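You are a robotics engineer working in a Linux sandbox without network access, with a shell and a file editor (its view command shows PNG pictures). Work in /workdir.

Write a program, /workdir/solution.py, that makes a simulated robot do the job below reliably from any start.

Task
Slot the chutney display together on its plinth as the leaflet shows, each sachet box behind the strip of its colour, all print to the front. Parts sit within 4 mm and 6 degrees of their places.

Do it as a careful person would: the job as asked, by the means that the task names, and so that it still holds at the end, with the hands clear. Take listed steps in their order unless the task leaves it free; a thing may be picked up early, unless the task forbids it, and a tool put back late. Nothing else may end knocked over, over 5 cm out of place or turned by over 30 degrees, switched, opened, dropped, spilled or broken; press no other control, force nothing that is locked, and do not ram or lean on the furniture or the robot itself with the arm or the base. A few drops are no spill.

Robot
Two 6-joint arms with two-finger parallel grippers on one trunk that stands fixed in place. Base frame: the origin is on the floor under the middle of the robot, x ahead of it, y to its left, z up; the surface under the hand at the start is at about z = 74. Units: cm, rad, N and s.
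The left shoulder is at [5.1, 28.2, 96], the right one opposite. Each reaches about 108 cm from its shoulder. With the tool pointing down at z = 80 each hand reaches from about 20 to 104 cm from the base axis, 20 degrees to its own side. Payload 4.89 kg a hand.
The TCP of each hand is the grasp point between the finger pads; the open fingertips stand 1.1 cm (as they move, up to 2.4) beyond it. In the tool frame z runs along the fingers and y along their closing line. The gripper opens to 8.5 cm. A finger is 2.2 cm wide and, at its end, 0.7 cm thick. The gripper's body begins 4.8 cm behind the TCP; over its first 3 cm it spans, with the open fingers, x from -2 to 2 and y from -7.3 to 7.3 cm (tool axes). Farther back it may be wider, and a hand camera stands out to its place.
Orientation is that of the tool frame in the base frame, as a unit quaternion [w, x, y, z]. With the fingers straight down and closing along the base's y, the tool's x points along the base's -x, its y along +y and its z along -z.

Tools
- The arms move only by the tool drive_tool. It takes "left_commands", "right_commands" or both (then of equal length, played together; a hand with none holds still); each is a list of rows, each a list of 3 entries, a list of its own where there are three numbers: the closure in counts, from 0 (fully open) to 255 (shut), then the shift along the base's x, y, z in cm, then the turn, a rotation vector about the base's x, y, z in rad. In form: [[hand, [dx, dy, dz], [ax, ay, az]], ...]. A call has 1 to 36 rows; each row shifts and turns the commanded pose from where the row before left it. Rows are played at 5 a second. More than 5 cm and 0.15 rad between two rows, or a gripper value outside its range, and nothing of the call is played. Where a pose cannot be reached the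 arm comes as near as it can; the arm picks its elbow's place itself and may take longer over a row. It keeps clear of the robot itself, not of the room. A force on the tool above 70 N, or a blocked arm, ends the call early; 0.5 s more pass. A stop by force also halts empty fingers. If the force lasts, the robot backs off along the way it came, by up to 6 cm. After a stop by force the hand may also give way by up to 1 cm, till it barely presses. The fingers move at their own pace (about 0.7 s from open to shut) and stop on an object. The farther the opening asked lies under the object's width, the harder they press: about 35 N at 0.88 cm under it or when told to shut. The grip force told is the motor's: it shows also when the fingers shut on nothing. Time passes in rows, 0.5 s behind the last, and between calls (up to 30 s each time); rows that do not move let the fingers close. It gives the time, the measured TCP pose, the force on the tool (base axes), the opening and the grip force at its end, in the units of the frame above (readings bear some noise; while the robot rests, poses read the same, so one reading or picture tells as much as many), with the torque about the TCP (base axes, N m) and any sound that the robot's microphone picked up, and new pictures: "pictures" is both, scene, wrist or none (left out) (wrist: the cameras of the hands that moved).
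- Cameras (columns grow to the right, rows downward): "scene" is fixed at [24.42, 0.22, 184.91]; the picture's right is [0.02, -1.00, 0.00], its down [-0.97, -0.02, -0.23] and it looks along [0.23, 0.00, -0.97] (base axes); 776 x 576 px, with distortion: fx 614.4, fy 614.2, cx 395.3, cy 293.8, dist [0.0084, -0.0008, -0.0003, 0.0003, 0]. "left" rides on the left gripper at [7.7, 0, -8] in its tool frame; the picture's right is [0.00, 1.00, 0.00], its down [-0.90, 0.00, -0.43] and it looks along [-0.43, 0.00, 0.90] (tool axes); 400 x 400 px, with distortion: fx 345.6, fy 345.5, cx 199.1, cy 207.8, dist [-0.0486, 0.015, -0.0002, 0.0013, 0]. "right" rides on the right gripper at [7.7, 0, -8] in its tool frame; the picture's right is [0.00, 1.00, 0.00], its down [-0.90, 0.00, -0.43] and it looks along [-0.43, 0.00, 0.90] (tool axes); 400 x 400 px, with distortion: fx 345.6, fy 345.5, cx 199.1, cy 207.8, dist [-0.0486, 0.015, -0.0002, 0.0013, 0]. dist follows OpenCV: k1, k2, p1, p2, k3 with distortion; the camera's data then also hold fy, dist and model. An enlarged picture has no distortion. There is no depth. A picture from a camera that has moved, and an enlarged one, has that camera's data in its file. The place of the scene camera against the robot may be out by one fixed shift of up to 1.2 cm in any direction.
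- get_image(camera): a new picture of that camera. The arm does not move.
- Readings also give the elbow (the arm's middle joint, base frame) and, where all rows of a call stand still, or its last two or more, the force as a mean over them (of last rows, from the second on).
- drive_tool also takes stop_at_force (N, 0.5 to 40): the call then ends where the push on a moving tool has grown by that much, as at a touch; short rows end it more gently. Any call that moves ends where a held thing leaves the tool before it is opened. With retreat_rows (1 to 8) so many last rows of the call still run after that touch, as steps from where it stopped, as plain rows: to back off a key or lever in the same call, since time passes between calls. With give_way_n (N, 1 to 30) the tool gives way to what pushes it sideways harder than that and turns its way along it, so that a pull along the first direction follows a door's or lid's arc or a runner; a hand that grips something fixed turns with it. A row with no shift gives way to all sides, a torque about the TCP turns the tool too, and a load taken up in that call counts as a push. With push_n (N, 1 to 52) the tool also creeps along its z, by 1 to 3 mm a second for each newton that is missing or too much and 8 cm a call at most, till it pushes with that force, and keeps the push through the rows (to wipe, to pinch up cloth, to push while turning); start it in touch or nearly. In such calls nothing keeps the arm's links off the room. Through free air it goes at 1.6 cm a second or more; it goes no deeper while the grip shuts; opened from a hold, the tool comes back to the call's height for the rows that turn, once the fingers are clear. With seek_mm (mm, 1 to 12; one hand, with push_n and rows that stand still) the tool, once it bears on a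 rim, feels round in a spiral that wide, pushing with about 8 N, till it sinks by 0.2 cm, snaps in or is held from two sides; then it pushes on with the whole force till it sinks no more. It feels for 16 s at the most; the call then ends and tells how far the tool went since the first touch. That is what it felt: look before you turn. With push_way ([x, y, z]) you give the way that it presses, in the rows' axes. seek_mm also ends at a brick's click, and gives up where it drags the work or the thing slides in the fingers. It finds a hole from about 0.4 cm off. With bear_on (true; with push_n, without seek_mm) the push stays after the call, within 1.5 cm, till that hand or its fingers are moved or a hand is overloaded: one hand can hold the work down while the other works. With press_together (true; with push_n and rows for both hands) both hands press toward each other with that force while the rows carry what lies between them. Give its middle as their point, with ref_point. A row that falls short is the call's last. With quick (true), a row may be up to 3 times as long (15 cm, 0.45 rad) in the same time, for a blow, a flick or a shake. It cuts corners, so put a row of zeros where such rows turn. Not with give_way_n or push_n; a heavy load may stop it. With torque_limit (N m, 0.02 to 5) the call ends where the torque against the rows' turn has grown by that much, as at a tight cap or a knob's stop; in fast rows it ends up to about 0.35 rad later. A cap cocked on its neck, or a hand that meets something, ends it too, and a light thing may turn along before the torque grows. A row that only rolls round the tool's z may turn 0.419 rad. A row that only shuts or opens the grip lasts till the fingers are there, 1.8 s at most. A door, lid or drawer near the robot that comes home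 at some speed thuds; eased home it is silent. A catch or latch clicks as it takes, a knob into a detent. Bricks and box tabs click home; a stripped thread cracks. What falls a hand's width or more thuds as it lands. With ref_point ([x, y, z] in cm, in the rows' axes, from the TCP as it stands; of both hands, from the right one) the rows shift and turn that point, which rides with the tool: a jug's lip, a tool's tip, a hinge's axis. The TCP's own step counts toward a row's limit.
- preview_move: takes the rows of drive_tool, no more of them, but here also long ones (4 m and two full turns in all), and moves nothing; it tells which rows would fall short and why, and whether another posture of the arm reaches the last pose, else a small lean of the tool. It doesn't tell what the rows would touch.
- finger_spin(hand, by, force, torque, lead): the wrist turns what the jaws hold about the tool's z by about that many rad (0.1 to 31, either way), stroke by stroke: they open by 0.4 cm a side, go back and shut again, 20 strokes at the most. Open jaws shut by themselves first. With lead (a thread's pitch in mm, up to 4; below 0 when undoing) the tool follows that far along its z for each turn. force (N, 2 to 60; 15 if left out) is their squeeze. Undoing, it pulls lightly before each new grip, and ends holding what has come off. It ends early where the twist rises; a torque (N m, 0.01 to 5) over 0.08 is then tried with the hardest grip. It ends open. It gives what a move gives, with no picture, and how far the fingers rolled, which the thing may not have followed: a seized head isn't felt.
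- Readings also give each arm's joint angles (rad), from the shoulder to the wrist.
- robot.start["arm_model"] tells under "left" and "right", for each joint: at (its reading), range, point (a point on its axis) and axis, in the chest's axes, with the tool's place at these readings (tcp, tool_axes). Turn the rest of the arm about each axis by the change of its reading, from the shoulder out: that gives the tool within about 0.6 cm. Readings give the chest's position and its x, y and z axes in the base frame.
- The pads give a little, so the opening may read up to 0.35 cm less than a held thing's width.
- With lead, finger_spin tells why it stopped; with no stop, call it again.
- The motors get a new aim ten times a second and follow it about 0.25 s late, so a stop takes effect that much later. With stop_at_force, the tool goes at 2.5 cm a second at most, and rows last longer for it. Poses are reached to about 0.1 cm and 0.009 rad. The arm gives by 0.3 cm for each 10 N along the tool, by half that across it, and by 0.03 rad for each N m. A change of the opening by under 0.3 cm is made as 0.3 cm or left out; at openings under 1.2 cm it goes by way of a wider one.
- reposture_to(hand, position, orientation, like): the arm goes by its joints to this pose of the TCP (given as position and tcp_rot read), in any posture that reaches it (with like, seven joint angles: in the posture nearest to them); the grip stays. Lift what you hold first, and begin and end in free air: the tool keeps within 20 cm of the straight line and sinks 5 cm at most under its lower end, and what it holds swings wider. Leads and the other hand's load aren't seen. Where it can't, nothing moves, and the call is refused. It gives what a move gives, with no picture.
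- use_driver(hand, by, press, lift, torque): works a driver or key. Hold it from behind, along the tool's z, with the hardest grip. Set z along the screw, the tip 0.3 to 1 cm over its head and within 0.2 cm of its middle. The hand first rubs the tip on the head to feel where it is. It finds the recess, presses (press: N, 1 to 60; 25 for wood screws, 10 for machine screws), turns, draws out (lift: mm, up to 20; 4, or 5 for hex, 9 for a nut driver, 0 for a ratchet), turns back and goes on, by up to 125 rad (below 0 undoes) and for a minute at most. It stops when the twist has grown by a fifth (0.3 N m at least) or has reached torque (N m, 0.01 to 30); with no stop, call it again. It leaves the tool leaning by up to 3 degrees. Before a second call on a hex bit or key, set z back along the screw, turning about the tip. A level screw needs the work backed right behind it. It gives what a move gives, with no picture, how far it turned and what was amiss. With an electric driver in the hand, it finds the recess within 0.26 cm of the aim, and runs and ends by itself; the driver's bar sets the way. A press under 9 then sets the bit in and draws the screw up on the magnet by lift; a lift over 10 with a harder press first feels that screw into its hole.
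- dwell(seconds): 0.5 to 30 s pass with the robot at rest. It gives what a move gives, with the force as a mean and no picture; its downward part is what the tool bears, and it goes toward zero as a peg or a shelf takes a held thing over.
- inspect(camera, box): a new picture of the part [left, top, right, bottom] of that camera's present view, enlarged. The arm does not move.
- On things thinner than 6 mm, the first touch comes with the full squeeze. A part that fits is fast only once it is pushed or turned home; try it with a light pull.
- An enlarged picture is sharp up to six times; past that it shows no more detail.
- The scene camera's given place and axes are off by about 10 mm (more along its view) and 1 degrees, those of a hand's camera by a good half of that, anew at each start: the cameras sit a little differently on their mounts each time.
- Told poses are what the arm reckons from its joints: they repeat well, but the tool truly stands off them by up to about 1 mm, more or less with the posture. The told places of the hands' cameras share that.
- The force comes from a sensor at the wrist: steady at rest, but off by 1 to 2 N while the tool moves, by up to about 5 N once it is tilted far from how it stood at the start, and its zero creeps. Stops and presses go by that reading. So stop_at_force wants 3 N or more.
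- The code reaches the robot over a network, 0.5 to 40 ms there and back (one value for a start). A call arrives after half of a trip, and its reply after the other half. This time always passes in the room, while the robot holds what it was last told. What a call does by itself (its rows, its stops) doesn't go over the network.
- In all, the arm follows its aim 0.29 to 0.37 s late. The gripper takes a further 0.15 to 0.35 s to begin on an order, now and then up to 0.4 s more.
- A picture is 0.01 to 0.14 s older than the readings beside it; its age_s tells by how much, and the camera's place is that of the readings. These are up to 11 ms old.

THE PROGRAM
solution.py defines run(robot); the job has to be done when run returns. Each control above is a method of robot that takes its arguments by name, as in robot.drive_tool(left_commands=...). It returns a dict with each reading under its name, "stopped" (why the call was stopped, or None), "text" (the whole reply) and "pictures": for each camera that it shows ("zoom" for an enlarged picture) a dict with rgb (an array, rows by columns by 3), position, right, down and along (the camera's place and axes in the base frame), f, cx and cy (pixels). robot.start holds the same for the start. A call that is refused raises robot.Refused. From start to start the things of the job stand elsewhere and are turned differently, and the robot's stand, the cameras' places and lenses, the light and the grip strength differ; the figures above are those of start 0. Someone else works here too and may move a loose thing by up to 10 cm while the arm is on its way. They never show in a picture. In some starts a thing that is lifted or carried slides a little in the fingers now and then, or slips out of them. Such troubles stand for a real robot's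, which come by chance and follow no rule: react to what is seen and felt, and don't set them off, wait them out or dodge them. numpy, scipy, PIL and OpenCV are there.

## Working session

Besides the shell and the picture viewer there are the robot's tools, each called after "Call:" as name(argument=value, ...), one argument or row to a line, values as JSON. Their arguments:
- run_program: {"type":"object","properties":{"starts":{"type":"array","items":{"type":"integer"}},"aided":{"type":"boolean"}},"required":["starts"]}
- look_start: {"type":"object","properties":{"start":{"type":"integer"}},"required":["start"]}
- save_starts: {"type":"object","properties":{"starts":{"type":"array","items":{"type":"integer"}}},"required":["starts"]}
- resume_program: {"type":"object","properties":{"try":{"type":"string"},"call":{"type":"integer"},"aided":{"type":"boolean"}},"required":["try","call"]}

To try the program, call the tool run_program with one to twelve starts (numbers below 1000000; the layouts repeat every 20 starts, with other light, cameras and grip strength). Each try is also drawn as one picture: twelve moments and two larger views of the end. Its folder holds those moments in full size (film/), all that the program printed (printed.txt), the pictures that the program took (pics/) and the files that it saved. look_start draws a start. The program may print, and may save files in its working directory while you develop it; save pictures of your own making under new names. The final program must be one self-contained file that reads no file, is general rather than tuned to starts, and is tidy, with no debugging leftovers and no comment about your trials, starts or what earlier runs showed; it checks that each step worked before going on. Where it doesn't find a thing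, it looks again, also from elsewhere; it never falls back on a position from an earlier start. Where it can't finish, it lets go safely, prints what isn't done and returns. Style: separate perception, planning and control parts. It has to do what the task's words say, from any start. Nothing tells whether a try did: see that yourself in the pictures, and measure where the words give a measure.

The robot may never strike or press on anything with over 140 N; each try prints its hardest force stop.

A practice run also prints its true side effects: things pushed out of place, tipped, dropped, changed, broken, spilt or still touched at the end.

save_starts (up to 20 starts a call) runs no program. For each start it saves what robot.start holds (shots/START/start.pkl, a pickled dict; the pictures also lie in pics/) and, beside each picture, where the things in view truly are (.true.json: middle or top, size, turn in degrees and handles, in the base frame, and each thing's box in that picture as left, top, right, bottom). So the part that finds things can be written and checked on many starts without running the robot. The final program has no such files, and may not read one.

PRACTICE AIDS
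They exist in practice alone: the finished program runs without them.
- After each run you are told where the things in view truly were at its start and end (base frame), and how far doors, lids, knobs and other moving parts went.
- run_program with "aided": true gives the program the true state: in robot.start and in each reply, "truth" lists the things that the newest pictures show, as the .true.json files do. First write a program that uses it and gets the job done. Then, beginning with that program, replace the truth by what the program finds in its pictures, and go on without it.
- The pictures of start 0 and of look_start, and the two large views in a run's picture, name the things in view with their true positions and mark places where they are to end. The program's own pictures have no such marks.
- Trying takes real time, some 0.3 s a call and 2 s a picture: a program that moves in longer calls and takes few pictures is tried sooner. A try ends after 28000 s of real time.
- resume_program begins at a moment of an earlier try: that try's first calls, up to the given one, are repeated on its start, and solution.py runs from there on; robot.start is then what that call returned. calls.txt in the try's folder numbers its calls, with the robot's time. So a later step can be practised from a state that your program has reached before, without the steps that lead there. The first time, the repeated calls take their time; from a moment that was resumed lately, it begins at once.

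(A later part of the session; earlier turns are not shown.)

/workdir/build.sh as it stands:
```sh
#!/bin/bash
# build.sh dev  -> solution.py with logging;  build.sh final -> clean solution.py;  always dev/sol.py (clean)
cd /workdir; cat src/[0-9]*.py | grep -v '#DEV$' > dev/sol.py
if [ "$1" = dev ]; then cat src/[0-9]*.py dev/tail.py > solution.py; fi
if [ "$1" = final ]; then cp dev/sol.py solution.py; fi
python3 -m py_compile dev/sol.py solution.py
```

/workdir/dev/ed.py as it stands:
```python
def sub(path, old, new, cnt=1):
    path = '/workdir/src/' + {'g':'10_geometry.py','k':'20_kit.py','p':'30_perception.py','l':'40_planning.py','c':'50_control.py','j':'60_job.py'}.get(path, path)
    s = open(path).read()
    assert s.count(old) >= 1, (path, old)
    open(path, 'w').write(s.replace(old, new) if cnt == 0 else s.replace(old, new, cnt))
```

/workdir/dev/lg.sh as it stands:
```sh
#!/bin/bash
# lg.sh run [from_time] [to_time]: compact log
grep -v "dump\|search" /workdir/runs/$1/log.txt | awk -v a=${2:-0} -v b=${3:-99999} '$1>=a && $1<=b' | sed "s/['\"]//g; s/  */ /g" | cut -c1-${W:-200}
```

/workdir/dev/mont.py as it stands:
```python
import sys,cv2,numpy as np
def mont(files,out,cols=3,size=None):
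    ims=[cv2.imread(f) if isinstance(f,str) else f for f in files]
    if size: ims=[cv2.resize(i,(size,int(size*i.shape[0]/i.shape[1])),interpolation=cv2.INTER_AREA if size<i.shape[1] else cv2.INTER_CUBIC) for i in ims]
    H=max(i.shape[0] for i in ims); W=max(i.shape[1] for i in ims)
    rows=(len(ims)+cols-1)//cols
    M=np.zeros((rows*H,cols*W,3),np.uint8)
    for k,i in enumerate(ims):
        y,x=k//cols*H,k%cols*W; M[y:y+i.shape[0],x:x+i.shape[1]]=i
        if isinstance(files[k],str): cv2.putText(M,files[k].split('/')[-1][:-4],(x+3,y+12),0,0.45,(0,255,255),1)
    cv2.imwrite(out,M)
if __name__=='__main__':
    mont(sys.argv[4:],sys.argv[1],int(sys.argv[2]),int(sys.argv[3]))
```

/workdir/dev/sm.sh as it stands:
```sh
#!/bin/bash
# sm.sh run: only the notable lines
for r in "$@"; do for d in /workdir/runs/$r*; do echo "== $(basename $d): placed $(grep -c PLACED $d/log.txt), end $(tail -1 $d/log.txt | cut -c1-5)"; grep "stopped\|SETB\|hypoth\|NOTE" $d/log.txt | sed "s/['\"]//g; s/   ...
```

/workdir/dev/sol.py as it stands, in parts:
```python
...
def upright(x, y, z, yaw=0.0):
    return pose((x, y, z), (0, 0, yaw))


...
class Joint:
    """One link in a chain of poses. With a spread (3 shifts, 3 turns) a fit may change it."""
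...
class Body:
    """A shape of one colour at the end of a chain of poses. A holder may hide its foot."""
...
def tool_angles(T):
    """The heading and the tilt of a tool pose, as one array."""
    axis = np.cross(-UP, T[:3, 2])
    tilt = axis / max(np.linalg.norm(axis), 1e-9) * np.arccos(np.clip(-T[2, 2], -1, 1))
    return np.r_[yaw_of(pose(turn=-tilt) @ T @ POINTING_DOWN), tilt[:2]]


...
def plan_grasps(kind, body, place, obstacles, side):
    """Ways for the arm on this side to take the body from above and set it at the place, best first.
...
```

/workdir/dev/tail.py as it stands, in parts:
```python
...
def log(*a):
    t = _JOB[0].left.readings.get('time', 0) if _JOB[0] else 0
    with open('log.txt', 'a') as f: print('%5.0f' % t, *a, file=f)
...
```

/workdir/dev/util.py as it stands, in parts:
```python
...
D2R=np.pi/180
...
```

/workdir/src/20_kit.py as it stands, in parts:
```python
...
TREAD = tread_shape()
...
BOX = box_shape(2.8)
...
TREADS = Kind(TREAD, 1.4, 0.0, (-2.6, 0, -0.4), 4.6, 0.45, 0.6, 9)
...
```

Call:
run_program(
  starts=[0,2],
  aided=true,
)

```text
start 0: the program ran to its end; ended at 755 s after 517 calls; force stops 0; side effects: none; picture: runs/019_start0/film.png
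truly, at the start (base frame, cm): display plinth middle [53.8, 4.0, 75.2], turned -91.0 degrees; stepped rib middle [62.3, 39.2, 84.0], turned -80.0 degrees; stepped rib middle [67.2, 40.1, 84.0], turned -80.0 degrees; stepped rib middle [72.1, 40.9, 84.0], turned -80.0 degrees; display tread middle [36.8, -25.5, 75.6], turned -93.0 degrees; orange front strip middle [47.5, 36.5, 77.6], turned -80.0 degrees; mango sachet box middle [63.1, -20.5, 76.8], turned -91.0 degrees; display tread middle [45.1, -25.8, 75.6], turned -93.0 degrees; green front strip middle [52.4, 37.4, 77.6], turned -80.0 degrees; mint sachet box middle [38.5, 1.6, 76.8], turned -94.0 degrees; display tread middle [53.3, -26.2, 75.6], turned -93.0 degrees; purple front strip middle [42.6, 35.6, 77.6], turned -80.0 degrees; date sachet box middle [67.5, -22.0, 76.8], turned -90.0 degrees; red header board middle [57.3, 38.3, 81.1], turned -80.0 degrees; star flag middle [60.8, -35.6, 85.2], turned -88.0 degrees; leaflet middle [79.4, -18.0, 87.3], turned -90.0 degrees
truly, at the end (base frame, cm): display plinth middle [53.8, 4.0, 75.2], turned -91.0 degrees; stepped rib middle [53.9, 11.5, 83.9], turned -1.0 degrees; stepped rib middle [53.8, 4.0, 83.9], turned -1.0 degrees; stepped rib middle [53.7, -3.5, 83.9], turned -1.0 degrees; display tread middle [47.5, 4.1, 80.6], turned -90.0 degrees; orange front strip middle [44.8, 4.1, 79.8], turned -91.0 degrees; mango sachet box middle [47.5, 4.2, 83.7], turned -91.0 degrees; display tread middle [53.5, 4.0, 85.1], turned -91.0 degrees; green front strip middle [50.8, 4.1, 84.3], turned -91.0 degrees; mint sachet box middle [53.5, 4.1, 88.2], turned -91.0 degrees; display tread middle [59.5, 3.9, 89.6], turned 89.0 degrees; purple front strip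 middle [56.8, 3.9, 88.8], turned -91.0 degrees; date sachet box middle [59.5, 4.0, 92.7], turned -91.0 degrees; red header board middle [62.8, 3.8, 95.9], turned -91.0 degrees; star flag middle [60.8, -35.6, 85.2], turned -88.0 degrees; coriander sauce bottle middle [53.8, -49.2, 84.2], turned -140.0 degrees
718 SETBACK flag it was no longer where it had been seen
731 SETBACK flag it was no longer where it had been seen
743 SETBACK flag it was no longer where it had been seen
755 SETBACK flag it was no longer where it had been seen
Not done: flag

start 2: the program ran to its end; ended at 818 s after 543 calls; force stops 0; side effects: none; picture: runs/019_start2/film.png
truly, at the start (base frame, cm): display plinth middle [60.4, -5.7, 75.2], turned -96.0 degrees; stepped rib middle [69.8, 29.0, 84.0], turned -85.0 degrees; stepped rib middle [74.7, 29.5, 84.0], turned -85.0 degrees; stepped rib middle [79.7, 29.9, 84.0], turned -85.0 degrees; display tread middle [41.3, -34.5, 75.6], turned -94.0 degrees; orange front strip middle [54.8, 27.5, 77.6], turned -85.0 degrees; mango sachet box middle [66.1, -29.8, 76.8], turned -85.0 degrees; display tread middle [49.6, -35.1, 75.6], turned -94.0 degrees; green front strip middle [59.8, 28.0, 77.6], turned -85.0 degrees; mint sachet box middle [41.2, -10.4, 76.8], turned 79.0 degrees; display tread middle [57.9, -35.7, 75.6], turned -94.0 degrees; purple front strip middle [49.8, 27.1, 77.6], turned -85.0 degrees; date sachet box middle [72.5, -32.0, 76.8], turned -90.0 degrees; red header board middle [64.8, 28.5, 81.1], turned -85.0 degrees; star flag middle [65.6, -42.7, 85.2], turned -115.0 degrees; tread rest middle [49.6, -35.1, 74.7], turned -94.0 degrees
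truly, at the end (base frame, cm): display plinth middle [60.4, -5.7, 75.2], turned -96.0 degrees; stepped rib middle [61.1, 1.7, 83.9], turned -6.0 degrees; stepped rib middle [60.3, -5.7, 83.9], turned -6.0 degrees; stepped rib middle [59.6, -13.2, 83.9], turned -6.0 degrees; display tread middle [54.1, -5.1, 80.6], turned 84.0 degrees; orange front strip middle [51.3, -4.8, 79.8], turned -96.0 degrees; mango sachet box middle [54.0, -5.1, 83.7], turned -96.0 degrees; display tread middle [60.0, -5.7, 85.1], turned 84.0 degrees; green front strip middle [57.4, -5.5, 84.3], turned -96.0 degrees; mint sachet box middle [60.0, -5.7, 88.2], turned -96.0 degrees; display tread middle [65.9, -6.3, 89.6], turned 84.0 degrees; purple front strip middle [63.3, -6.1, 88.8], turned -96.0 degrees; date sachet box middle [66.0, -6.4, 92.7], turned -96.0 degrees; red header board middle [69.3, -6.7, 95.9], turned -96.0 degrees; star flag middle [65.6, -42.7, 85.2], turned -115.0 degrees; flag foot middle [66.1, -42.9, 75.5], turned -115.0 degrees
344 SETBACK top tread the fingers touched something on the way down
782 SETBACK flag it was no longer where it had been seen
794 SETBACK flag it was no longer where it had been seen
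806 SETBACK flag it was no longer where it had been seen
818 SETBACK flag it was no longer where it had been seen
Not done: flag
```

```bash
cd /workdir && W=190 dev/lg.sh 019_start0 655 735 | grep -v hypoth; grep dump runs/019_start0/log.txt | tail -9 | head -3;  W=190 dev/lg.sh 019_start2 325 350; W=190 dev/lg.sh 019_start2 770 785; grep dump runs/019_start2/log.txt | tail -8 | head -2
```

```text
 655 support [0.94/96, 0.99/71, 0.93/112, 0.68/15] slip [-0.03 -0.08 0.01 | -0.45 0.10 0.20] plinth [ 0.00 -0.03 -0.00 | 0.00 0.00 0.00] view [ 0.07 -0.01 -0.16 | -
 655 display 0.87 cover 1.00 ERR rel [-0.06 -0.06 -0.04] yaw 0.2 tilt 0 plinth [ 0.02 -0.04 -0.05]
 655 PLACED purple box [-0.03 -0.07 0.01 | -0.45 0.10 0.20]
 665 support [0.97/133/1.00]
 665 inspect red [62.3 39.12 80.94] yaw -79.9 tilt 0.1 True 1 1
 665 print (0.1976190476190476, np.True_)
 671 support [0.97/133/1.00, 1.00/69/1.00]
 671 grasp red [62.24 39.06 80.96] yaw -79.8 tilt 0.1 opening 2.7 room 8.98 [-79.8 0. -0.09]
 677 gripped 0.49 32.9 [1.3, 0.0, -0.3]
 679 lifted True [-0.8 -0.1 -0.2] 0.49
 688 support [0.90/166, 0.83/35, 0.75/57, 0.84/38] slip [ 0.15 -0.02 0.05 | -0.28 0.22 -0.09] plinth [ 0.00 -0.02 -0.12 | 0.01 -0.01 0.08] view [ 0.11 -0.20 -0.05 | -
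 688 display 0.86 cover 1.00 ERR rel [-0.16 -0.04 -0.05] yaw -0.2 tilt 0 plinth [-0. -0.04 -0.17]
 688 line up header [-0.16 0.09 -0.01 | 0.01 0.02 -0.15] ribs [ 0.01 -0.02]
 696 lowered header 0.03 [0.9, 0.0, 1.5] [0.03, 0.09, 0.01]
 696 support [0.83/98, 0.83/30, 0.72/55, 0.58/21] slip [ 0.11 -0.03 -0.01 | -0.30 0.11 -0.17] plinth [-0.01 0.02 0.08 | 0.01 0.00 0.02] view [ 0.09 -0.11 -0.07 | -
 696 display 0.86 cover 0.99 ERR rel [-0.04 -0.04 -0.03] yaw -0.1 tilt 0 plinth [ 0.02 -0.03 -0.09]
 696 seated? [-0.02 0.01 0.01 | 0.02 -0.08 -0.08]
 704 support [0.79/120, 0.99/94, 0.76/58, 0.71/34] slip [ 0.02 -0.04 -0.00 | 0.01 -0.11 -0.13] plinth [ 0.03 -0.06 -0.01 | 0.01 -0.01 -0.02] view [ 0.10 -0.15 -0.08 | -
 704 display 0.86 cover 1.00 ERR rel [-0.09 -0.07 -0.04] yaw -0.1 tilt 0 plinth [-0.04 -0.06 -0.11]
 704 PLACED header [-0.00 -0.02 -0.00 | 0.01 -0.11 -0.13]
 712 support [0.98/100/0.99]
 712 inspect yellow [ 60.94 -35.65 85.14] yaw -88.0 tilt 2.8 True 1 1
 712 print (0.5841269841269842, np.True_)
 718 support [0.97/99/0.99, 0.45/33/0.57]
 718 SETBACK flag it was no longer where it had been seen
 725 support [0.98/98/0.99]
 725 inspect yellow [ 60.92 -35.65 85.11] yaw -87.9 tilt 2.9 True 1 1
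 725 print (0.5801587301587302, np.True_)
 731 support [0.99/101/1.00, 0.45/33/0.56]
 731 SETBACK flag it was no longer where it had been seen
  704    dump 69 measure
  712    dump 70 refit
  718    dump 71 refit
 334 support [0.78/132/1.00]
 334 inspect cream [ 57.89 -35.74 75.6 ] yaw 85.9 tilt 0.2 True 1 1
 340 support [0.78/132/1.00, 0.97/90/1.00]
 340 grasp cream [ 57.93 -35.88 75.5 ] yaw 85.9 tilt 0.2 opening 5.9 room 1.58 [-94.13 -0.02 0.18]
 344 right stopped: stopped in row 9 (right hand): the force on the tool changed by as muc [57.82, -38.51, 77.28] [0.6, 0.6, 0.4] 5.93
 344 SETBACK top tread the fingers touched something on the way down
 776 support [1.00/98/0.98]
 776 inspect yellow [ 65.75 -42.73 85.18] yaw -115.4 tilt 2.9 True 1 1
 776 print (0.4444444444444444, np.True_)
 782 support [1.00/98/0.98, 0.55/40/0.57]
 782 SETBACK flag it was no longer where it had been seen
  776    dump 76 refit
  782    dump 77 refit
```

```bash
cd /workdir && python3 -c "
import cv2,numpy as np
a=cv2.imread('runs/019_start0/d071.jpg'); b=cv2.imread('runs/019_start2/d077.jpg'); cv2.imwrite('/tmp/z.png',np.vstack([a,b]))"; W=190 dev/lg.sh 019_start2 345 365 | head -8;  grep "grasp cream\|inspect cream" runs/019_start*/log.txt | cut -c6-120
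```

```text
 351 support [0.81/137/1.00]
 351 inspect cream [ 57.92 -35.7 75.6 ] yaw 85.9 tilt 0.2 True 1 1
 358 support [0.81/137/1.00, 0.96/89/1.00]
 358 grasp cream [ 57.92 -35.85 75.5 ] yaw 85.9 tilt 0.2 opening 5.9 room 1.61 [-94.13 -0.02 0.2 ]
 363 gripped 4.55 18.8 [0.6, 0.6, 0.4]
 365 lifted True [ 0.3 0.1 -0.4] 4.55
019_start0/log.txt:  230 inspect cream [ 36.81 -25.49  75.57] yaw -92.6 tilt 0.1 True 2 2
019_start0/log.txt:  236 grasp cream [ 36.79 -25.42  75.54] yaw -92.6 tilt 0.2 opening 5.9 room 1.79 [87.38  0.12  
019_start0/log.txt:  274 inspect cream [ 45.08 -25.9   75.58] yaw -92.6 tilt 0.3 True 2 2
019_start0/log.txt:  281 grasp cream [ 45.07 -25.8   75.56] yaw -92.6 tilt 0.3 opening 5.9 room 1.79 [87.38  0.13  
019_start0/log.txt:  317 inspect cream [ 53.38 -26.26  75.6 ] yaw 87.4 tilt 0.2 True 1 1
019_start0/log.txt:  324 grasp cream [ 53.35 -26.29  75.56] yaw 87.3 tilt 0.3 opening 5.9 room 2.42 [-92.68  -0.17 
019_start2/log.txt:  237 inspect cream [ 41.33 -34.55  75.61] yaw 85.9 tilt 0.1 True 2 2
019_start2/log.txt:  244 grasp cream [ 41.39 -34.64  75.55] yaw 85.9 tilt 0.1 opening 5.9 room 1.81 [-94.15   0.   
019_start2/log.txt:  285 inspect cream [ 49.61 -35.13  75.61] yaw 85.9 tilt 0.2 True 2 2
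019_start2/log.txt:  291 grasp cream [ 49.67 -35.13  75.58] yaw 85.8 tilt 0.3 opening 5.9 room 1.82 [-94.15  -0.14 
019_start2/log.txt:  334 inspect cream [ 57.89 -35.74  75.6 ] yaw 85.9 tilt 0.2 True 1 1
019_start2/log.txt:  340 grasp cream [ 57.93 -35.88  75.5 ] yaw 85.9 tilt 0.2 opening 5.9 room 1.58 [-94.13  -0.02 
019_start2/log.txt:  351 inspect cream [ 57.92 -35.7   75.6 ] yaw 85.9 tilt 0.2 True 1 1
019_start2/log.txt:  358 grasp cream [ 57.92 -35.85  75.5 ] yaw 85.9 tilt 0.2 opening 5.9 room 1.61 [-94.13  -0.02 
```

View /tmp/z.png

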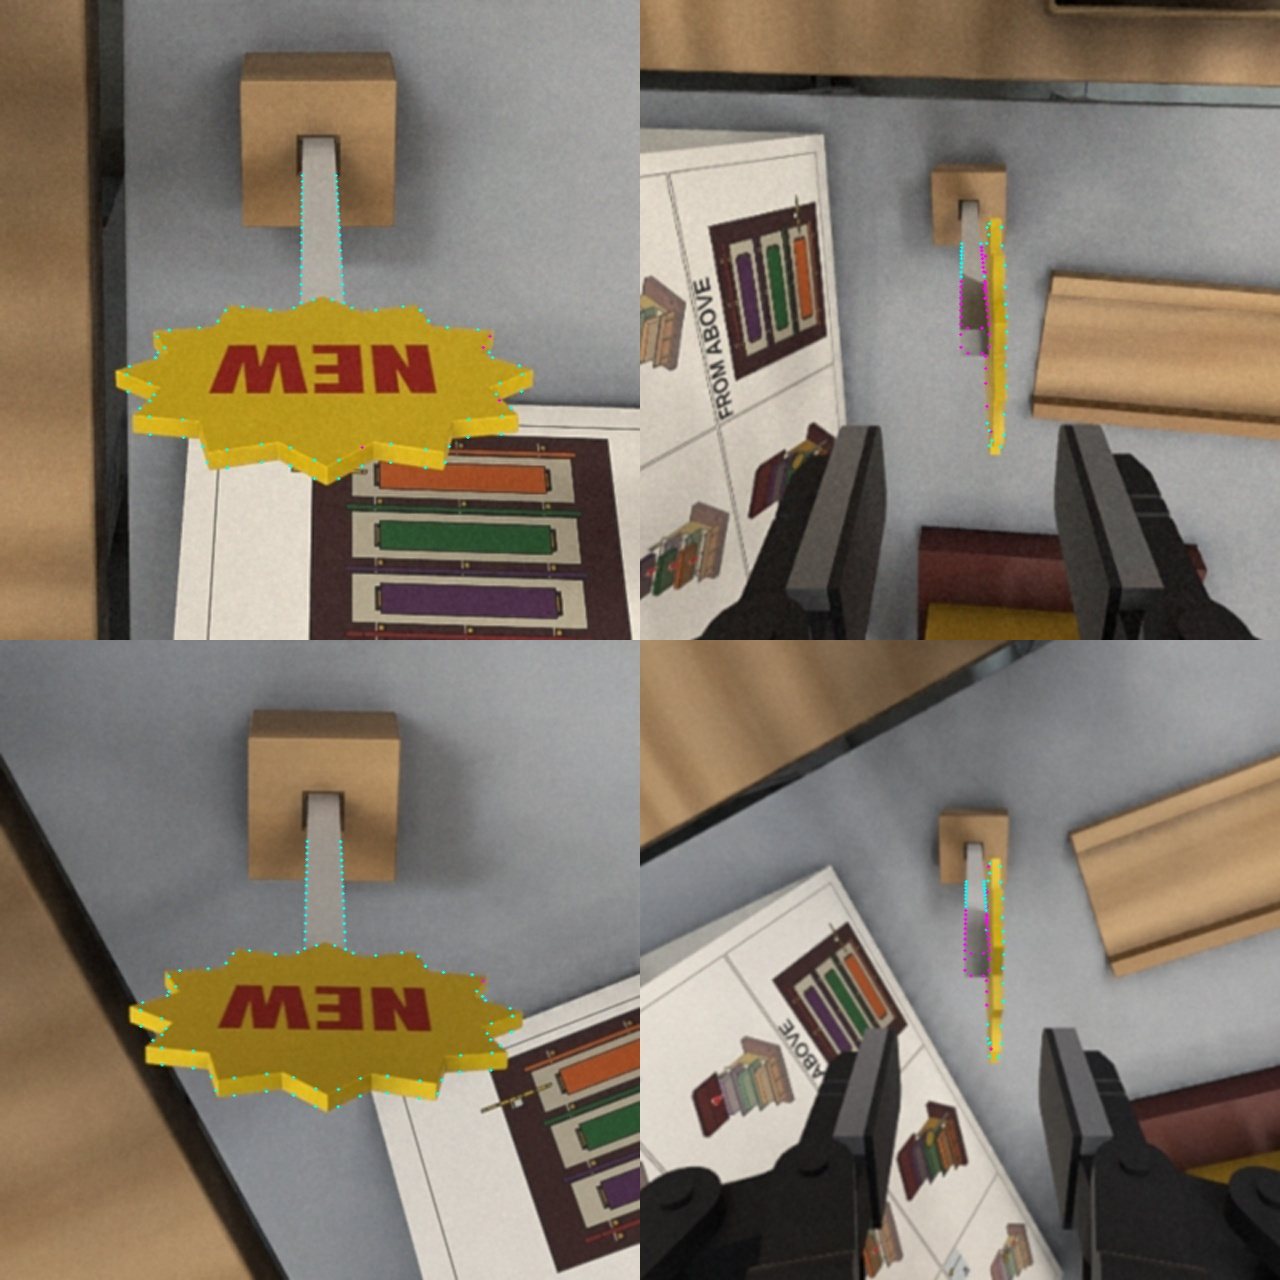

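```bash
cd /workdir && python3 - <<'E'
import sys; sys.path.insert(0,'dev')
from ed import sub
sub('g','''    marks are further edges on their faces. Edges lower than painted_from need not show the part's
    colour; the anchor is a point near the top that does. print_area is the printed rectangle
    (x and z ranges) of the face towards -y.
''','''    marks are further edges on their faces. paint tells, from x, y and z, where the part surely shows
    its colour; the anchor is such a point near the top. print_area is the printed rectangle
    (x and z ranges) of the face towards -y.
''')
sub('g',"painted_from=-np.inf, anchor","paint=lambda x, y, z: z > -1, anchor")
sub('g',"self.prisms, self.painted_from, self.print_area = prisms, painted_from, print_area","self.prisms, self.paint, self.print_area = prisms, paint, print_area")
sub('g',"self.painted = self.points[:, 2] > painted_from","self.painted = paint(*self.points.T)")
sub('k',"painted_from=5.5","paint=lambda x, y, z: z > 5.5")
sub('k',"painted_from=2.0","paint=lambda x, y, z: z > 2")
sub('k',"""                 painted_from=14.5, anchor""","""                 paint=lambda x, y, z: (y < -0.39) & (z > 14.5),
                 anchor""")
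sub('p',"(points[:, 2] > shape.painted_from)","shape.paint(*points.T)")
sub('k',"(-2.6, 0, -0.4)","(-2.2, 0, -0.4)")
E
./build.sh dev
```

```text
(no output)
```

Call:
run_program(
  starts=[3,4,5],
  aided=true,
)

```text
start 3: the program ran to its end; ended at 885 s after 596 calls; force stops 0; side effects: none; picture: runs/020_start3/film.png
truly, at the start (base frame, cm): display plinth middle [54.2, 2.4, 75.2], turned -82.0 degrees; stepped rib middle [58.6, 32.8, 84.0], turned -89.0 degrees; stepped rib middle [63.6, 32.9, 84.0], turned -89.0 degrees; stepped rib middle [68.6, 32.9, 84.0], turned -89.0 degrees; display tread middle [35.5, -29.0, 75.6], turned -92.0 degrees; orange front strip middle [43.6, 32.6, 77.6], turned -89.0 degrees; mango sachet box middle [61.1, -25.5, 76.8], turned -83.0 degrees; display tread middle [43.8, -29.3, 75.6], turned -92.0 degrees; green front strip middle [48.6, 32.7, 77.6], turned -89.0 degrees; mint sachet box middle [33.3, 7.1, 76.8], turned -87.0 degrees; display tread middle [52.1, -29.5, 75.6], turned -92.0 degrees; purple front strip middle [38.6, 32.6, 77.6], turned -89.0 degrees; date sachet box middle [66.7, -24.5, 76.8], turned -88.0 degrees; red header board middle [53.6, 32.8, 81.1], turned -89.0 degrees; star flag middle [62.2, -41.4, 85.2], turned -77.0 degrees; leaflet middle [79.7, -22.9, 87.3], turned -90.0 degrees
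truly, at the end (base frame, cm): display plinth middle [54.2, 2.4, 75.2], turned -82.0 degrees; stepped rib middle [53.2, 9.8, 83.9], turned 8.0 degrees; stepped rib middle [54.2, 2.4, 83.9], turned 8.0 degrees; stepped rib middle [55.2, -5.1, 83.9], turned 8.0 degrees; display tread middle [48.0, 1.5, 80.6], turned -82.0 degrees; orange front strip middle [45.3, 1.1, 79.8], turned -82.0 degrees; mango sachet box middle [48.0, 1.5, 83.7], turned -82.0 degrees; display tread middle [53.8, 2.4, 85.1], turned -82.0 degrees; green front strip middle [51.2, 1.9, 84.3], turned -82.0 degrees; mint sachet box middle [54.0, 2.3, 88.2], turned -82.0 degrees; display tread middle [59.8, 3.2, 89.6], turned 98.0 degrees; purple front strip middle [57.1, 2.8, 88.8], turned -82.0 degrees; date sachet box middle [59.8, 3.2, 92.7], turned -82.0 degrees; red header board middle [63.2, 3.6, 95.9], turned -82.0 degrees; star flag middle [49.7, -10.2, 85.2], turned -82.0 degrees; coriander sauce bottle middle [46.2, -54.2, 84.2], turned -55.0 degrees
814 SETBACK flag it did not sit right after letting go
The display is built.

start 4: the program ran to its end; ended at 816 s after 535 calls; force stops 0; side effects: none; picture: runs/020_start4/film.png
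truly, at the start (base frame, cm): display plinth middle [57.8, 3.4, 75.2], turned -95.0 degrees; stepped rib middle [66.1, 38.3, 84.0], turned -74.0 degrees; stepped rib middle [70.9, 39.7, 84.0], turned -74.0 degrees; stepped rib middle [75.7, 41.0, 84.0], turned -74.0 degrees; display tread middle [42.3, -24.7, 75.6], turned -99.0 degrees; orange front strip middle [51.7, 34.2, 77.6], turned -74.0 degrees; mango sachet box middle [66.0, -21.9, 76.8], turned -89.0 degrees; display tread middle [50.5, -26.0, 75.6], turned -99.0 degrees; green front strip middle [56.5, 35.6, 77.6], turned -74.0 degrees; mint sachet box middle [40.1, 2.7, 76.8], turned -99.0 degrees; display tread middle [58.7, -27.4, 75.6], turned -99.0 degrees; purple front strip middle [46.9, 32.9, 77.6], turned -74.0 degrees; date sachet box middle [71.8, -20.1, 76.8], turned -89.0 degrees; red header board middle [61.3, 37.0, 81.1], turned -74.0 degrees; star flag middle [66.6, -35.4, 85.2], turned -100.0 degrees; tread rest middle [50.5, -26.0, 74.7], turned -99.0 degrees
truly, at the end (base frame, cm): display plinth middle [57.8, 3.4, 75.2], turned -95.0 degrees; stepped rib middle [58.4, 10.8, 83.9], turned -5.0 degrees; stepped rib middle [57.8, 3.4, 83.9], turned -5.0 degrees; stepped rib middle [57.3, -4.1, 83.9], turned -5.0 degrees; display tread middle [51.6, 3.9, 80.6], turned 85.0 degrees; orange front strip middle [48.9, 4.1, 79.8], turned -95.0 degrees; mango sachet box middle [51.5, 3.8, 83.7], turned -94.0 degrees; display tread middle [57.5, 3.4, 85.1], turned -94.0 degrees; green front strip middle [54.8, 3.6, 84.3], turned -94.0 degrees; mint sachet box middle [57.5, 3.4, 88.2], turned -95.0 degrees; display tread middle [63.5, 3.0, 89.6], turned -94.0 degrees; purple front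 strip middle [60.8, 3.1, 88.8], turned -94.0 degrees; date sachet box middle [63.5, 3.0, 92.7], turned -95.0 degrees; red header board middle [66.8, 2.7, 95.9], turned -94.0 degrees; star flag middle [66.6, -35.4, 85.2], turned -100.0 degrees; coriander sauce bottle middle [58.8, -49.2, 84.2], turned -140.0 degrees
778 SETBACK flag it was no longer where it had been seen
791 SETBACK flag it was no longer where it had been seen
803 SETBACK flag it was no longer where it had been seen
816 SETBACK flag it was no longer where it had been seen
Not done: flag

start 5: the program ran to its end; ended at 336 s after 226 calls; force stops 0; side effects: none; picture: runs/020_start5/film.png
truly, at the start (base frame, cm): display plinth middle [61.8, -6.2, 75.2], turned -88.0 degrees; stepped rib middle [62.4, 24.5, 84.0], turned -88.0 degrees; stepped rib middle [67.4, 24.7, 84.0], turned -88.0 degrees; stepped rib middle [72.4, 24.9, 84.0], turned -88.0 degrees; display tread middle [43.3, -33.1, 75.6], turned -92.0 degrees; orange front strip middle [47.4, 23.9, 77.6], turned -88.0 degrees; mango sachet box middle [67.0, -31.2, 76.8], turned -93.0 degrees; display tread middle [51.6, -33.5, 75.6], turned -92.0 degrees; green front strip middle [52.4, 24.1, 77.6], turned -88.0 degrees; mint sachet box middle [42.1, -1.2, 76.8], turned 118.0 degrees; display tread middle [59.9, -33.8, 75.6], turned -92.0 degrees; purple front strip middle [42.4, 23.7, 77.6], turned -88.0 degrees; date sachet box middle [72.0, -31.3, 76.8], turned -89.0 degrees; red header board middle [57.4, 24.3, 81.1], turned -88.0 degrees; star flag middle [67.2, -45.7, 85.2], turned -75.0 degrees; board stand middle [57.4, 24.3, 75.0], turned -88.0 degrees
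truly, at the end (base frame, cm): display plinth middle [61.8, -6.2, 75.2], turned -88.0 degrees; stepped rib middle [61.5, 1.3, 83.9], turned 2.0 degrees; stepped rib middle [61.8, -6.2, 83.9], turned 2.0 degrees; stepped rib middle [62.1, -13.7, 83.9], turned 2.0 degrees; display tread middle [55.4, -6.5, 80.6], turned -88.0 degrees; orange front strip middle [47.4, 23.9, 77.6], turned -88.0 degrees; mango sachet box middle [67.0, -31.2, 76.8], turned -93.0 degrees; display tread middle [61.5, -6.2, 85.1], turned -88.0 degrees; green front strip middle [52.4, 24.1, 77.6], turned -88.0 degrees; mint sachet box middle [42.1, -1.2, 76.8], turned 118.0 degrees; display tread middle [59.9, -33.8, 75.6], turned -92.0 degrees; purple front strip middle [42.4, 23.7, 77.6], turned -88.0 degrees; date sachet box middle [72.0, -31.3, 76.8], turned -89.0 degrees; red header board middle [57.4, 24.3, 81.1], turned -88.0 degrees; star flag middle [67.2, -45.7, 85.2], turned -75.0 degrees; tread rest middle [51.6, -33.5, 74.7], turned -92.0 degrees
336 SETBACK top tread no grasp of it has room and is in reach
336 SETBACK top tread no grasp of it has room and is in reach
336 SETBACK top tread no grasp of it has room and is in reach
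336 SETBACK top tread no grasp of it has room and is in reach
Not done: top tread
```

```bash
cd /workdir && W=175 dev/lg.sh 020_start3 780 900 | grep -v hypoth;  echo; W=190 dev/lg.sh 020_start4 765 780; grep dump runs/020_start4/log.txt | tail -8 | head -2; echo; W=190 dev/lg.sh 020_start5 325 337 | head -5; dev/sm.sh 020 | grep -v hypoth
```

```text
 788 support [0.85/88, 0.81/74, 0.95/158, 0.92/89] slip [ 0.08 0.02 -0.14 | 0.03 -0.27 0.21] plinth [-0.00 0.03 0.20 | 0.00 -0.01 -0.04] view [ 0.07 0.02 -0.08 | -
 788 display 0.93 cover 0.77 ERR rel [-0.03 0.03 0.11] yaw -0.3 tilt 0 plinth [-0.01 -0.09 0.01]
 788 line up flag [ 0.16 0.07 -0.05 | 0.34 -0.16 -0.34] ribs [0. 0.]
 795 right stopped: stopped in row 5 (right hand): the force on the tool changed by as muc [49.7, -10.29, 94.44] [-0.3, 0.4, 0.5] 1.08
 795 lowered flag 1.91 [-0.3, 0.4, 0.5] [-0.19, 0.06, 0.02]
 797 support [0.83/85, 0.78/70, 0.96/160, 0.79/77] slip [ 0.05 0.02 -0.15 | 0.03 -0.32 0.33] plinth [-0.00 0.01 -0.00 | 0.00 -0.00 -0.03] view [ 0.08 0.04 -0.09 | -
 797 display 0.93 cover 0.78 ERR rel [-0.03 0.04 0.09] yaw 0.1 tilt 0 plinth [-0. -0.08 0.01]
 797 line up flag [-0.06 0.01 0.03 | 0.34 -0.10 0.14] ribs [0. 0.]
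 805 lowered flag 0.13 [-0.4, 0.0, 5.5] [-0.08, 0.06, 0.03]
 805 support [0.81/72, 0.73/65, 0.95/158, 0.80/68] slip [ 0.05 0.02 -0.13 | 0.03 -0.08 0.27] plinth [-0.00 -0.01 -0.01 | 0.00 -0.01 0.03] view [ 0.09 0.04 -0.10 | -
 805 display 0.93 cover 0.75 ERR rel [-0.05 0.07 0.08] yaw 0.2 tilt 0 plinth [-0.01 -0.08 0. ]
 805 seated? [ 0.04 0.02 0.12 | 0.22 -0.74 0.18]
 814 support [0.85/89, 0.30/19, 0.89/148, 0.85/101] slip [-0.30 -0.33 -0.02 | -0.20 1.21 1.79] plinth [ 0.01 -0.01 0.03 | 0.00 -0.00 -0.07] view [ 0.06 0.05 -0.08 | -
 814 display 0.92 cover 0.78 ERR rel [-0.1 -0.01 -0.06] yaw 1.8 tilt 1 plinth [-0.02 -0.09 0.03]
 814 PLACED flag [-0.30 -0.33 -0.02 | -0.20 1.21 1.79]
 814 SETBACK flag it did not sit right after letting go
 824 support [0.99/111/1.00]
 824 inspect yellow [ 49.58 -10.37 85.15] yaw -81.7 tilt 1.4 True 1 1
 824 print (0.6142857142857143, np.True_)
 830 support [0.99/111/1.00, 0.76/53/0.79]
 830 grasp yellow [ 49.5 -10.38 85.18] yaw -81.6 tilt 1.5 opening 3.3 room 3.24 [98.38 0.2 -1.46]
 837 gripped 1.08 30.4 [-0.1, 0.1, -0.4]
 840 lifted True [ 0.1 0. -0.6] 1.08
 850 support [0.86/90, 0.74/68, 0.95/159, 0.78/76] slip [ 0.01 0.02 -0.22 | -0.03 -0.27 0.25] plinth [-0.00 0.02 -0.02 | 0.00 -0.00 0.04] view [ 0.09 0.01 -0.10 | -
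 850 display 0.92 cover 0.79 ERR rel [-0.07 0.02 0.04] yaw -0.5 tilt 0 plinth [-0.01 -0.08 0.01]
 850 line up flag [-0.01 0.09 0.28 | 0.37 0.10 -0.51] ribs [0. 0.]
 857 right stopped: stopped in row 6 (right hand): the force on the tool changed by as muc [49.81, -10.31, 94.29] [-0.4, 0.3, -0.4] 1.08
 857 lowered flag 1.84 [-0.4, 0.3, -0.4] [-0.03, 0.01, 0.01]
 859 support [0.86/89, 0.75/69, 0.95/159, 0.88/84] slip [-0.00 0.02 -0.24 | -0.08 -0.14 0.27] plinth [-0.02 -0.02 0.02 | 0.00 -0.00 0.08] view [ 0.06 0.01 -0.14 | -
 859 display 0.93 cover 0.79 ERR rel [0.01 0. 0.11] yaw -0.1 tilt 0 plinth [-0.03 -0.07 0.03]
 859 line up flag [ 0.05 0.04 0.05 | 0.21 -0.43 -0.12] ribs [0. 0.]
 868 lowered flag 0.09 [-0.5, -0.1, 3.7] [-0.06, 0.02, 0.02]
 868 support [0.80/70, 0.77/69, 0.94/158, 0.84/71] slip [ 0.06 0.02 -0.26 | -0.11 -0.17 0.22] plinth [ 0.03 0.01 0.02 | 0.00 -0.01 -0.06] view [ 0.07 0.04 -0.13 | -
 868 display 0.93 cover 0.73 ERR rel [-0.03 0.06 0.06] yaw -0.0 tilt 0 plinth [-0.02 -0.09 0.04]
 868 seated? [ 0.03 0.01 0.10 | 0.16 -0.56 -0.01]
 876 support [0.88/97, 0.75/56, 0.92/155, 0.87/103] slip [ 0.04 0.04 0.07 | 0.20 -0.98 0.08] plinth [-0.01 -0.03 -0.02 | 0.01 0.00 -0.06] view [ 0.06 0.01 -0.13 | 
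 876 display 0.92 cover 0.78 ERR rel [-0.11 0.07 0.03] yaw 0.1 tilt 0 plinth [-0.05 -0.09 0.02]
 876 PLACED flag [ 0.04 0.04 0.07 | 0.20 -0.98 0.08]

 772 support [0.98/98/0.99]
 772 inspect yellow [ 66.77 -35.37 85.14] yaw -100.1 tilt 2.9 True 1 1
 772 print (0.5555555555555556, np.True_)
 778 support [0.98/100/0.99, 0.65/46/0.70]
 778 SETBACK flag it was no longer where it had been seen
  772    dump 73 refit
  778    dump 74 refit

 336 support [0.99/93/1.00, 0.78/132/0.98]
 336 inspect cream [ 59.84 -33.78 75.51] yaw -92.4 tilt 0.2 True 2 2
 336 SETBACK top tread no grasp of it has room and is in reach
 336 support [0.99/93/1.00, 0.78/132/1.00]
 336 inspect cream [ 59.85 -33.78 75.5 ] yaw -92.4 tilt 0.3 True 2 2
== 020_start3: placed 15, end   876
 610 right stopped:  14 (right hand):  changed by as mu [48.03, 1.4, 87.16] [-0.4, 0.5, 0.4] 2.62
 658 left stopped:  14 (left hand):  changed by as muc [54.01, 2.24, 92.19] [0.3, -0.8, 0.4] 2.69
 795 right stopped:  5 (right hand):  changed by as muc [49.7, -10.29, 94.44] [-0.3, 0.4, 0.5] 1.08
 814 SETBACK flag it did not sit right after letting go
 857 right stopped:  6 (right hand):  changed by as muc [49.81, -10.31, 94.29] [-0.4, 0.3, -0.4] 1.08
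== 020_start4: placed 13, end   816
 577 right stopped:  14 (right hand):  changed by as mu [51.55, 3.82, 87.0] [-0.6, -0.8, 0.6] 2.65
 625 right stopped:  15 (right hand):  changed by as mu [57.56, 3.3, 91.61] [-0.5, -0.3, 1.3] 2.69
 721 left stopped:  15 (left hand):  changed by as muc [66.73, 2.52, 103.44] [0.9, 0.5, 0.5] 0.48
 732 left stopped:  14 (left hand):  changed by as muc [66.67, 2.52, 103.45] [0.7, -0.2, 1.0] 0.48
 743 left stopped:  15 (left hand):  changed by as muc [66.72, 2.4, 103.44] [0.7, 0.2, 0.2] 0.48
 778 SETBACK flag it was no longer where it had been seen
 791 SETBACK flag it was no longer where it had been seen
 803 SETBACK flag it was no longer where it had been seen
== 020_start5: placed 5, end   336
 336 SETBACK top tread no grasp of it has room and is in reach
 336 SETBACK top tread no grasp of it has room and is in reach
 336 SETBACK top tread no grasp of it has room and is in reach
 336 SETBACK top tread no grasp of it has room and is in reach
```

View /workdir/runs/020_start3/film.png

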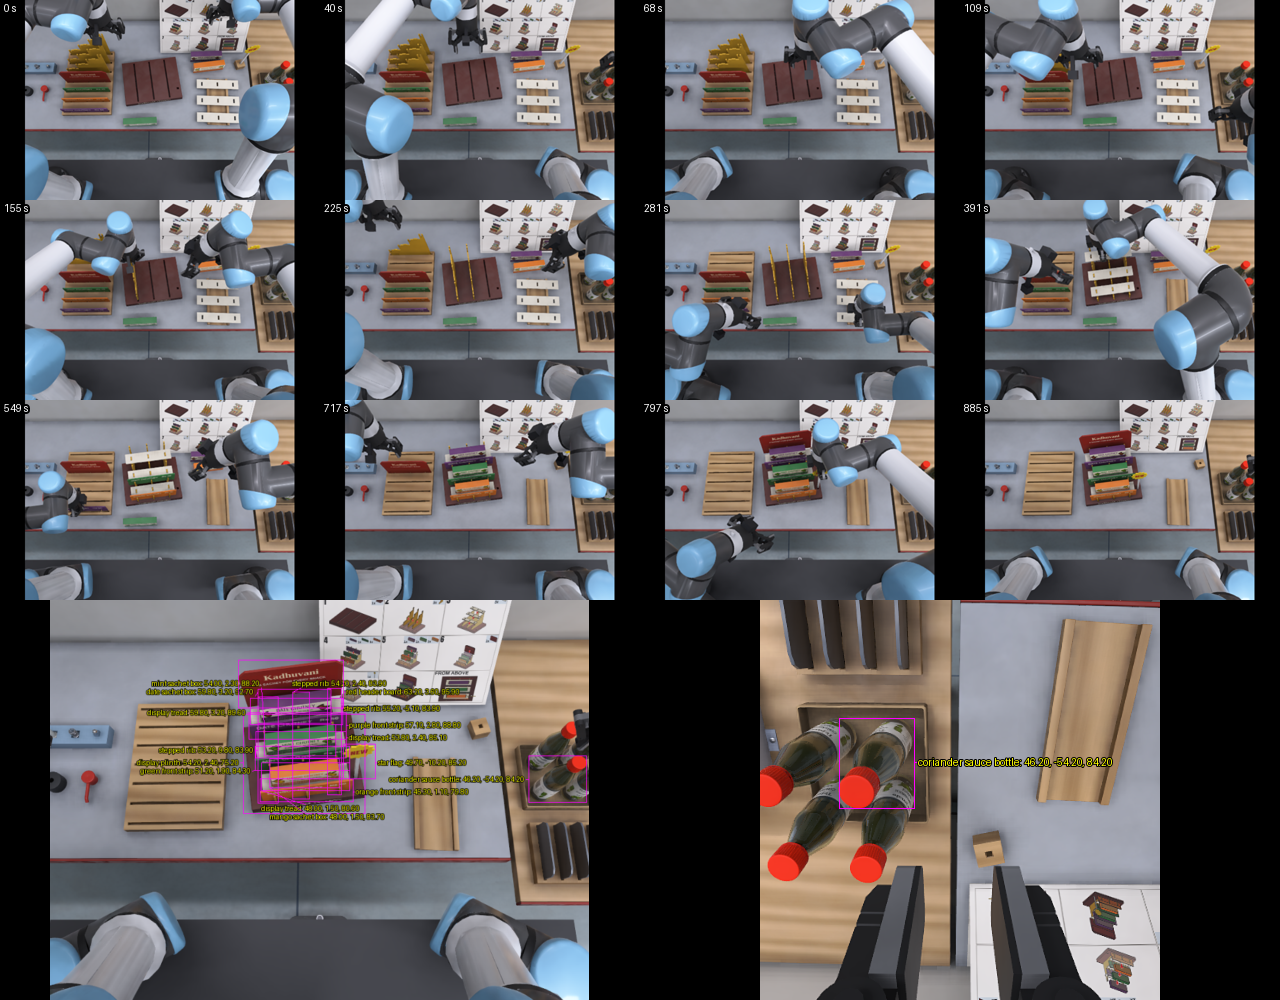

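```bash
cd /workdir && python3 -c "
import cv2,numpy as np
a=cv2.imread('runs/020_start4/d074.jpg')[100:500,800:1150]; a=cv2.resize(a,None,fx=2,fy=2,interpolation=cv2.INTER_CUBIC)
import re
n=[l for l in open('runs/020_start3/log.txt') if 'dump' in l and l.split()[0]=='814'][0].split()[2]
b=cv2.imread('runs/020_start3/d%03d.jpg'%int(n)); b=cv2.resize(b,(1200,600)); b=np.vstack([b,np.zeros((200,1200,3),np.uint8)])
cv2.imwrite('/tmp/z.png',np.hstack([a,b]))"; W=175 dev/lg.sh 020_start4 705 760 | grep -v hypoth | cut -c1-150
cd dev; python3 - <<'E'
from util import *
tr=Body(TREAD,'cream',Joint(upright(59.85,-33.78,75.3,-92.4*D2R)))
bx=Body(BOX,'orange',Joint(upright(67,-31.2,74,-93*D2R)))
for g in plan_grasps(TREADS,tr,upright(67,-6,89.4,-88*D2R),[bx],-1): print(g.room,g.opening,np.degrees(tool_angles(g.tool)),g.tool[:3,3])
E
```

```text
 712 support [0.80/149, 0.86/67, 0.86/70, 0.84/37] slip [ 0.10 0.03 0.12 | -0.15 -0.08 0.06] plinth [-0.07 -0.08 -0.07 | 0.00 -0.01 0.09] view [ 0.15 
 712 display 0.84 cover 1.00 ERR rel [-0.11 0. 0.04] yaw -0.4 tilt 0 plinth [-0.01 0.02 -0.14]
 712 line up header [-0.07 0.16 -0.01 | 0.43 0.01 -0.38] ribs [0.02 0.01]
 721 left stopped: stopped in row 15 (left hand): the force on the tool changed by as muc [66.73, 2.52, 103.44] [0.9, 0.5, 0.5] 0.48
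 721 lowered header 2.01 [0.9, 0.5, 0.5] [-0.09, 0.03, 0.04]
 723 support [0.81/152, 0.85/66, 0.86/70, 0.80/37] slip [ 0.14 0.03 0.13 | -0.24 -0.05 0.12] plinth [ 0.00 -0.01 0.01 | 0.00 -0.01 -0.02] view [ 0.15 
 723 display 0.85 cover 1.00 ERR rel [ 0. -0.06 0.02] yaw 0.1 tilt 0 plinth [-0.02 0.02 -0.13]
 723 line up header [ 0.04 0.10 -0.03 | 0.51 0.04 0.06] ribs [0.02 0.02]
 732 left stopped: stopped in row 14 (left hand): the force on the tool changed by as muc [66.67, 2.52, 103.45] [0.7, -0.2, 1.0] 0.48
 732 lowered header 2.00 [0.7, -0.2, 1.0] [-0.01, 0.0, 0.03]
 734 support [0.84/157, 0.86/67, 0.85/69, 0.70/32] slip [ 0.13 0.02 0.16 | -0.18 -0.05 0.16] plinth [-0.02 -0.01 -0.04 | -0.00 -0.00 0.00] view [ 0.12
 734 display 0.83 cover 1.00 ERR rel [-0.04 -0.13 0.07] yaw -1.0 tilt 0 plinth [-0.03 0.04 -0.17]
 734 line up header [ 0.01 -0.10 0.03 | 0.22 -0.05 0.02] ribs [0.01 0.02]
 743 left stopped: stopped in row 15 (left hand): the force on the tool changed by as muc [66.72, 2.4, 103.44] [0.7, 0.2, 0.2] 0.48
 743 lowered header 2.01 [0.7, 0.2, 0.2] [-0.02, 0.02, 0.05]
 746 support [0.78/146, 0.86/67, 0.89/72, 0.69/31] slip [ 0.12 0.03 0.19 | -0.22 -0.01 0.16] plinth [ 0.02 0.01 -0.02 | -0.00 -0.00 -0.01] view [ 0.12
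 746 display 0.84 cover 1.00 ERR rel [0. 0.01 0.04] yaw -1.0 tilt 0 plinth [-0.02 0.02 -0.19]
 746 line up header [ 0.28 0.05 0.00 | 0.25 0.00 0.03] ribs [0.01 0.02]
 756 lowered header -0.01 [0.4, 0.4, 2.7] [-0.04, 0.01, 0.04]
 756 support [0.70/85, 0.86/64, 0.84/68, 0.59/23] slip [ 0.14 0.03 0.13 | -0.27 -0.18 0.19] plinth [-0.03 -0.01 0.08 | 0.01 -0.00 0.04] view [ 0.13 -0
 756 display 0.83 cover 0.98 ERR rel [-0.06 0. -0.08] yaw -1.0 tilt 0 plinth [-0.02 0.06 -0.11]
 756 seated? [-0.11 0.03 -0.03 | 0.29 -0.16 -0.04]
0.0 5.9 [87.6  0.  -0. ] [ 59.94 -31.58  77.15]
0.0 5.9 [-92.4   0.   -0. ] [ 59.76 -35.98  77.15]
```

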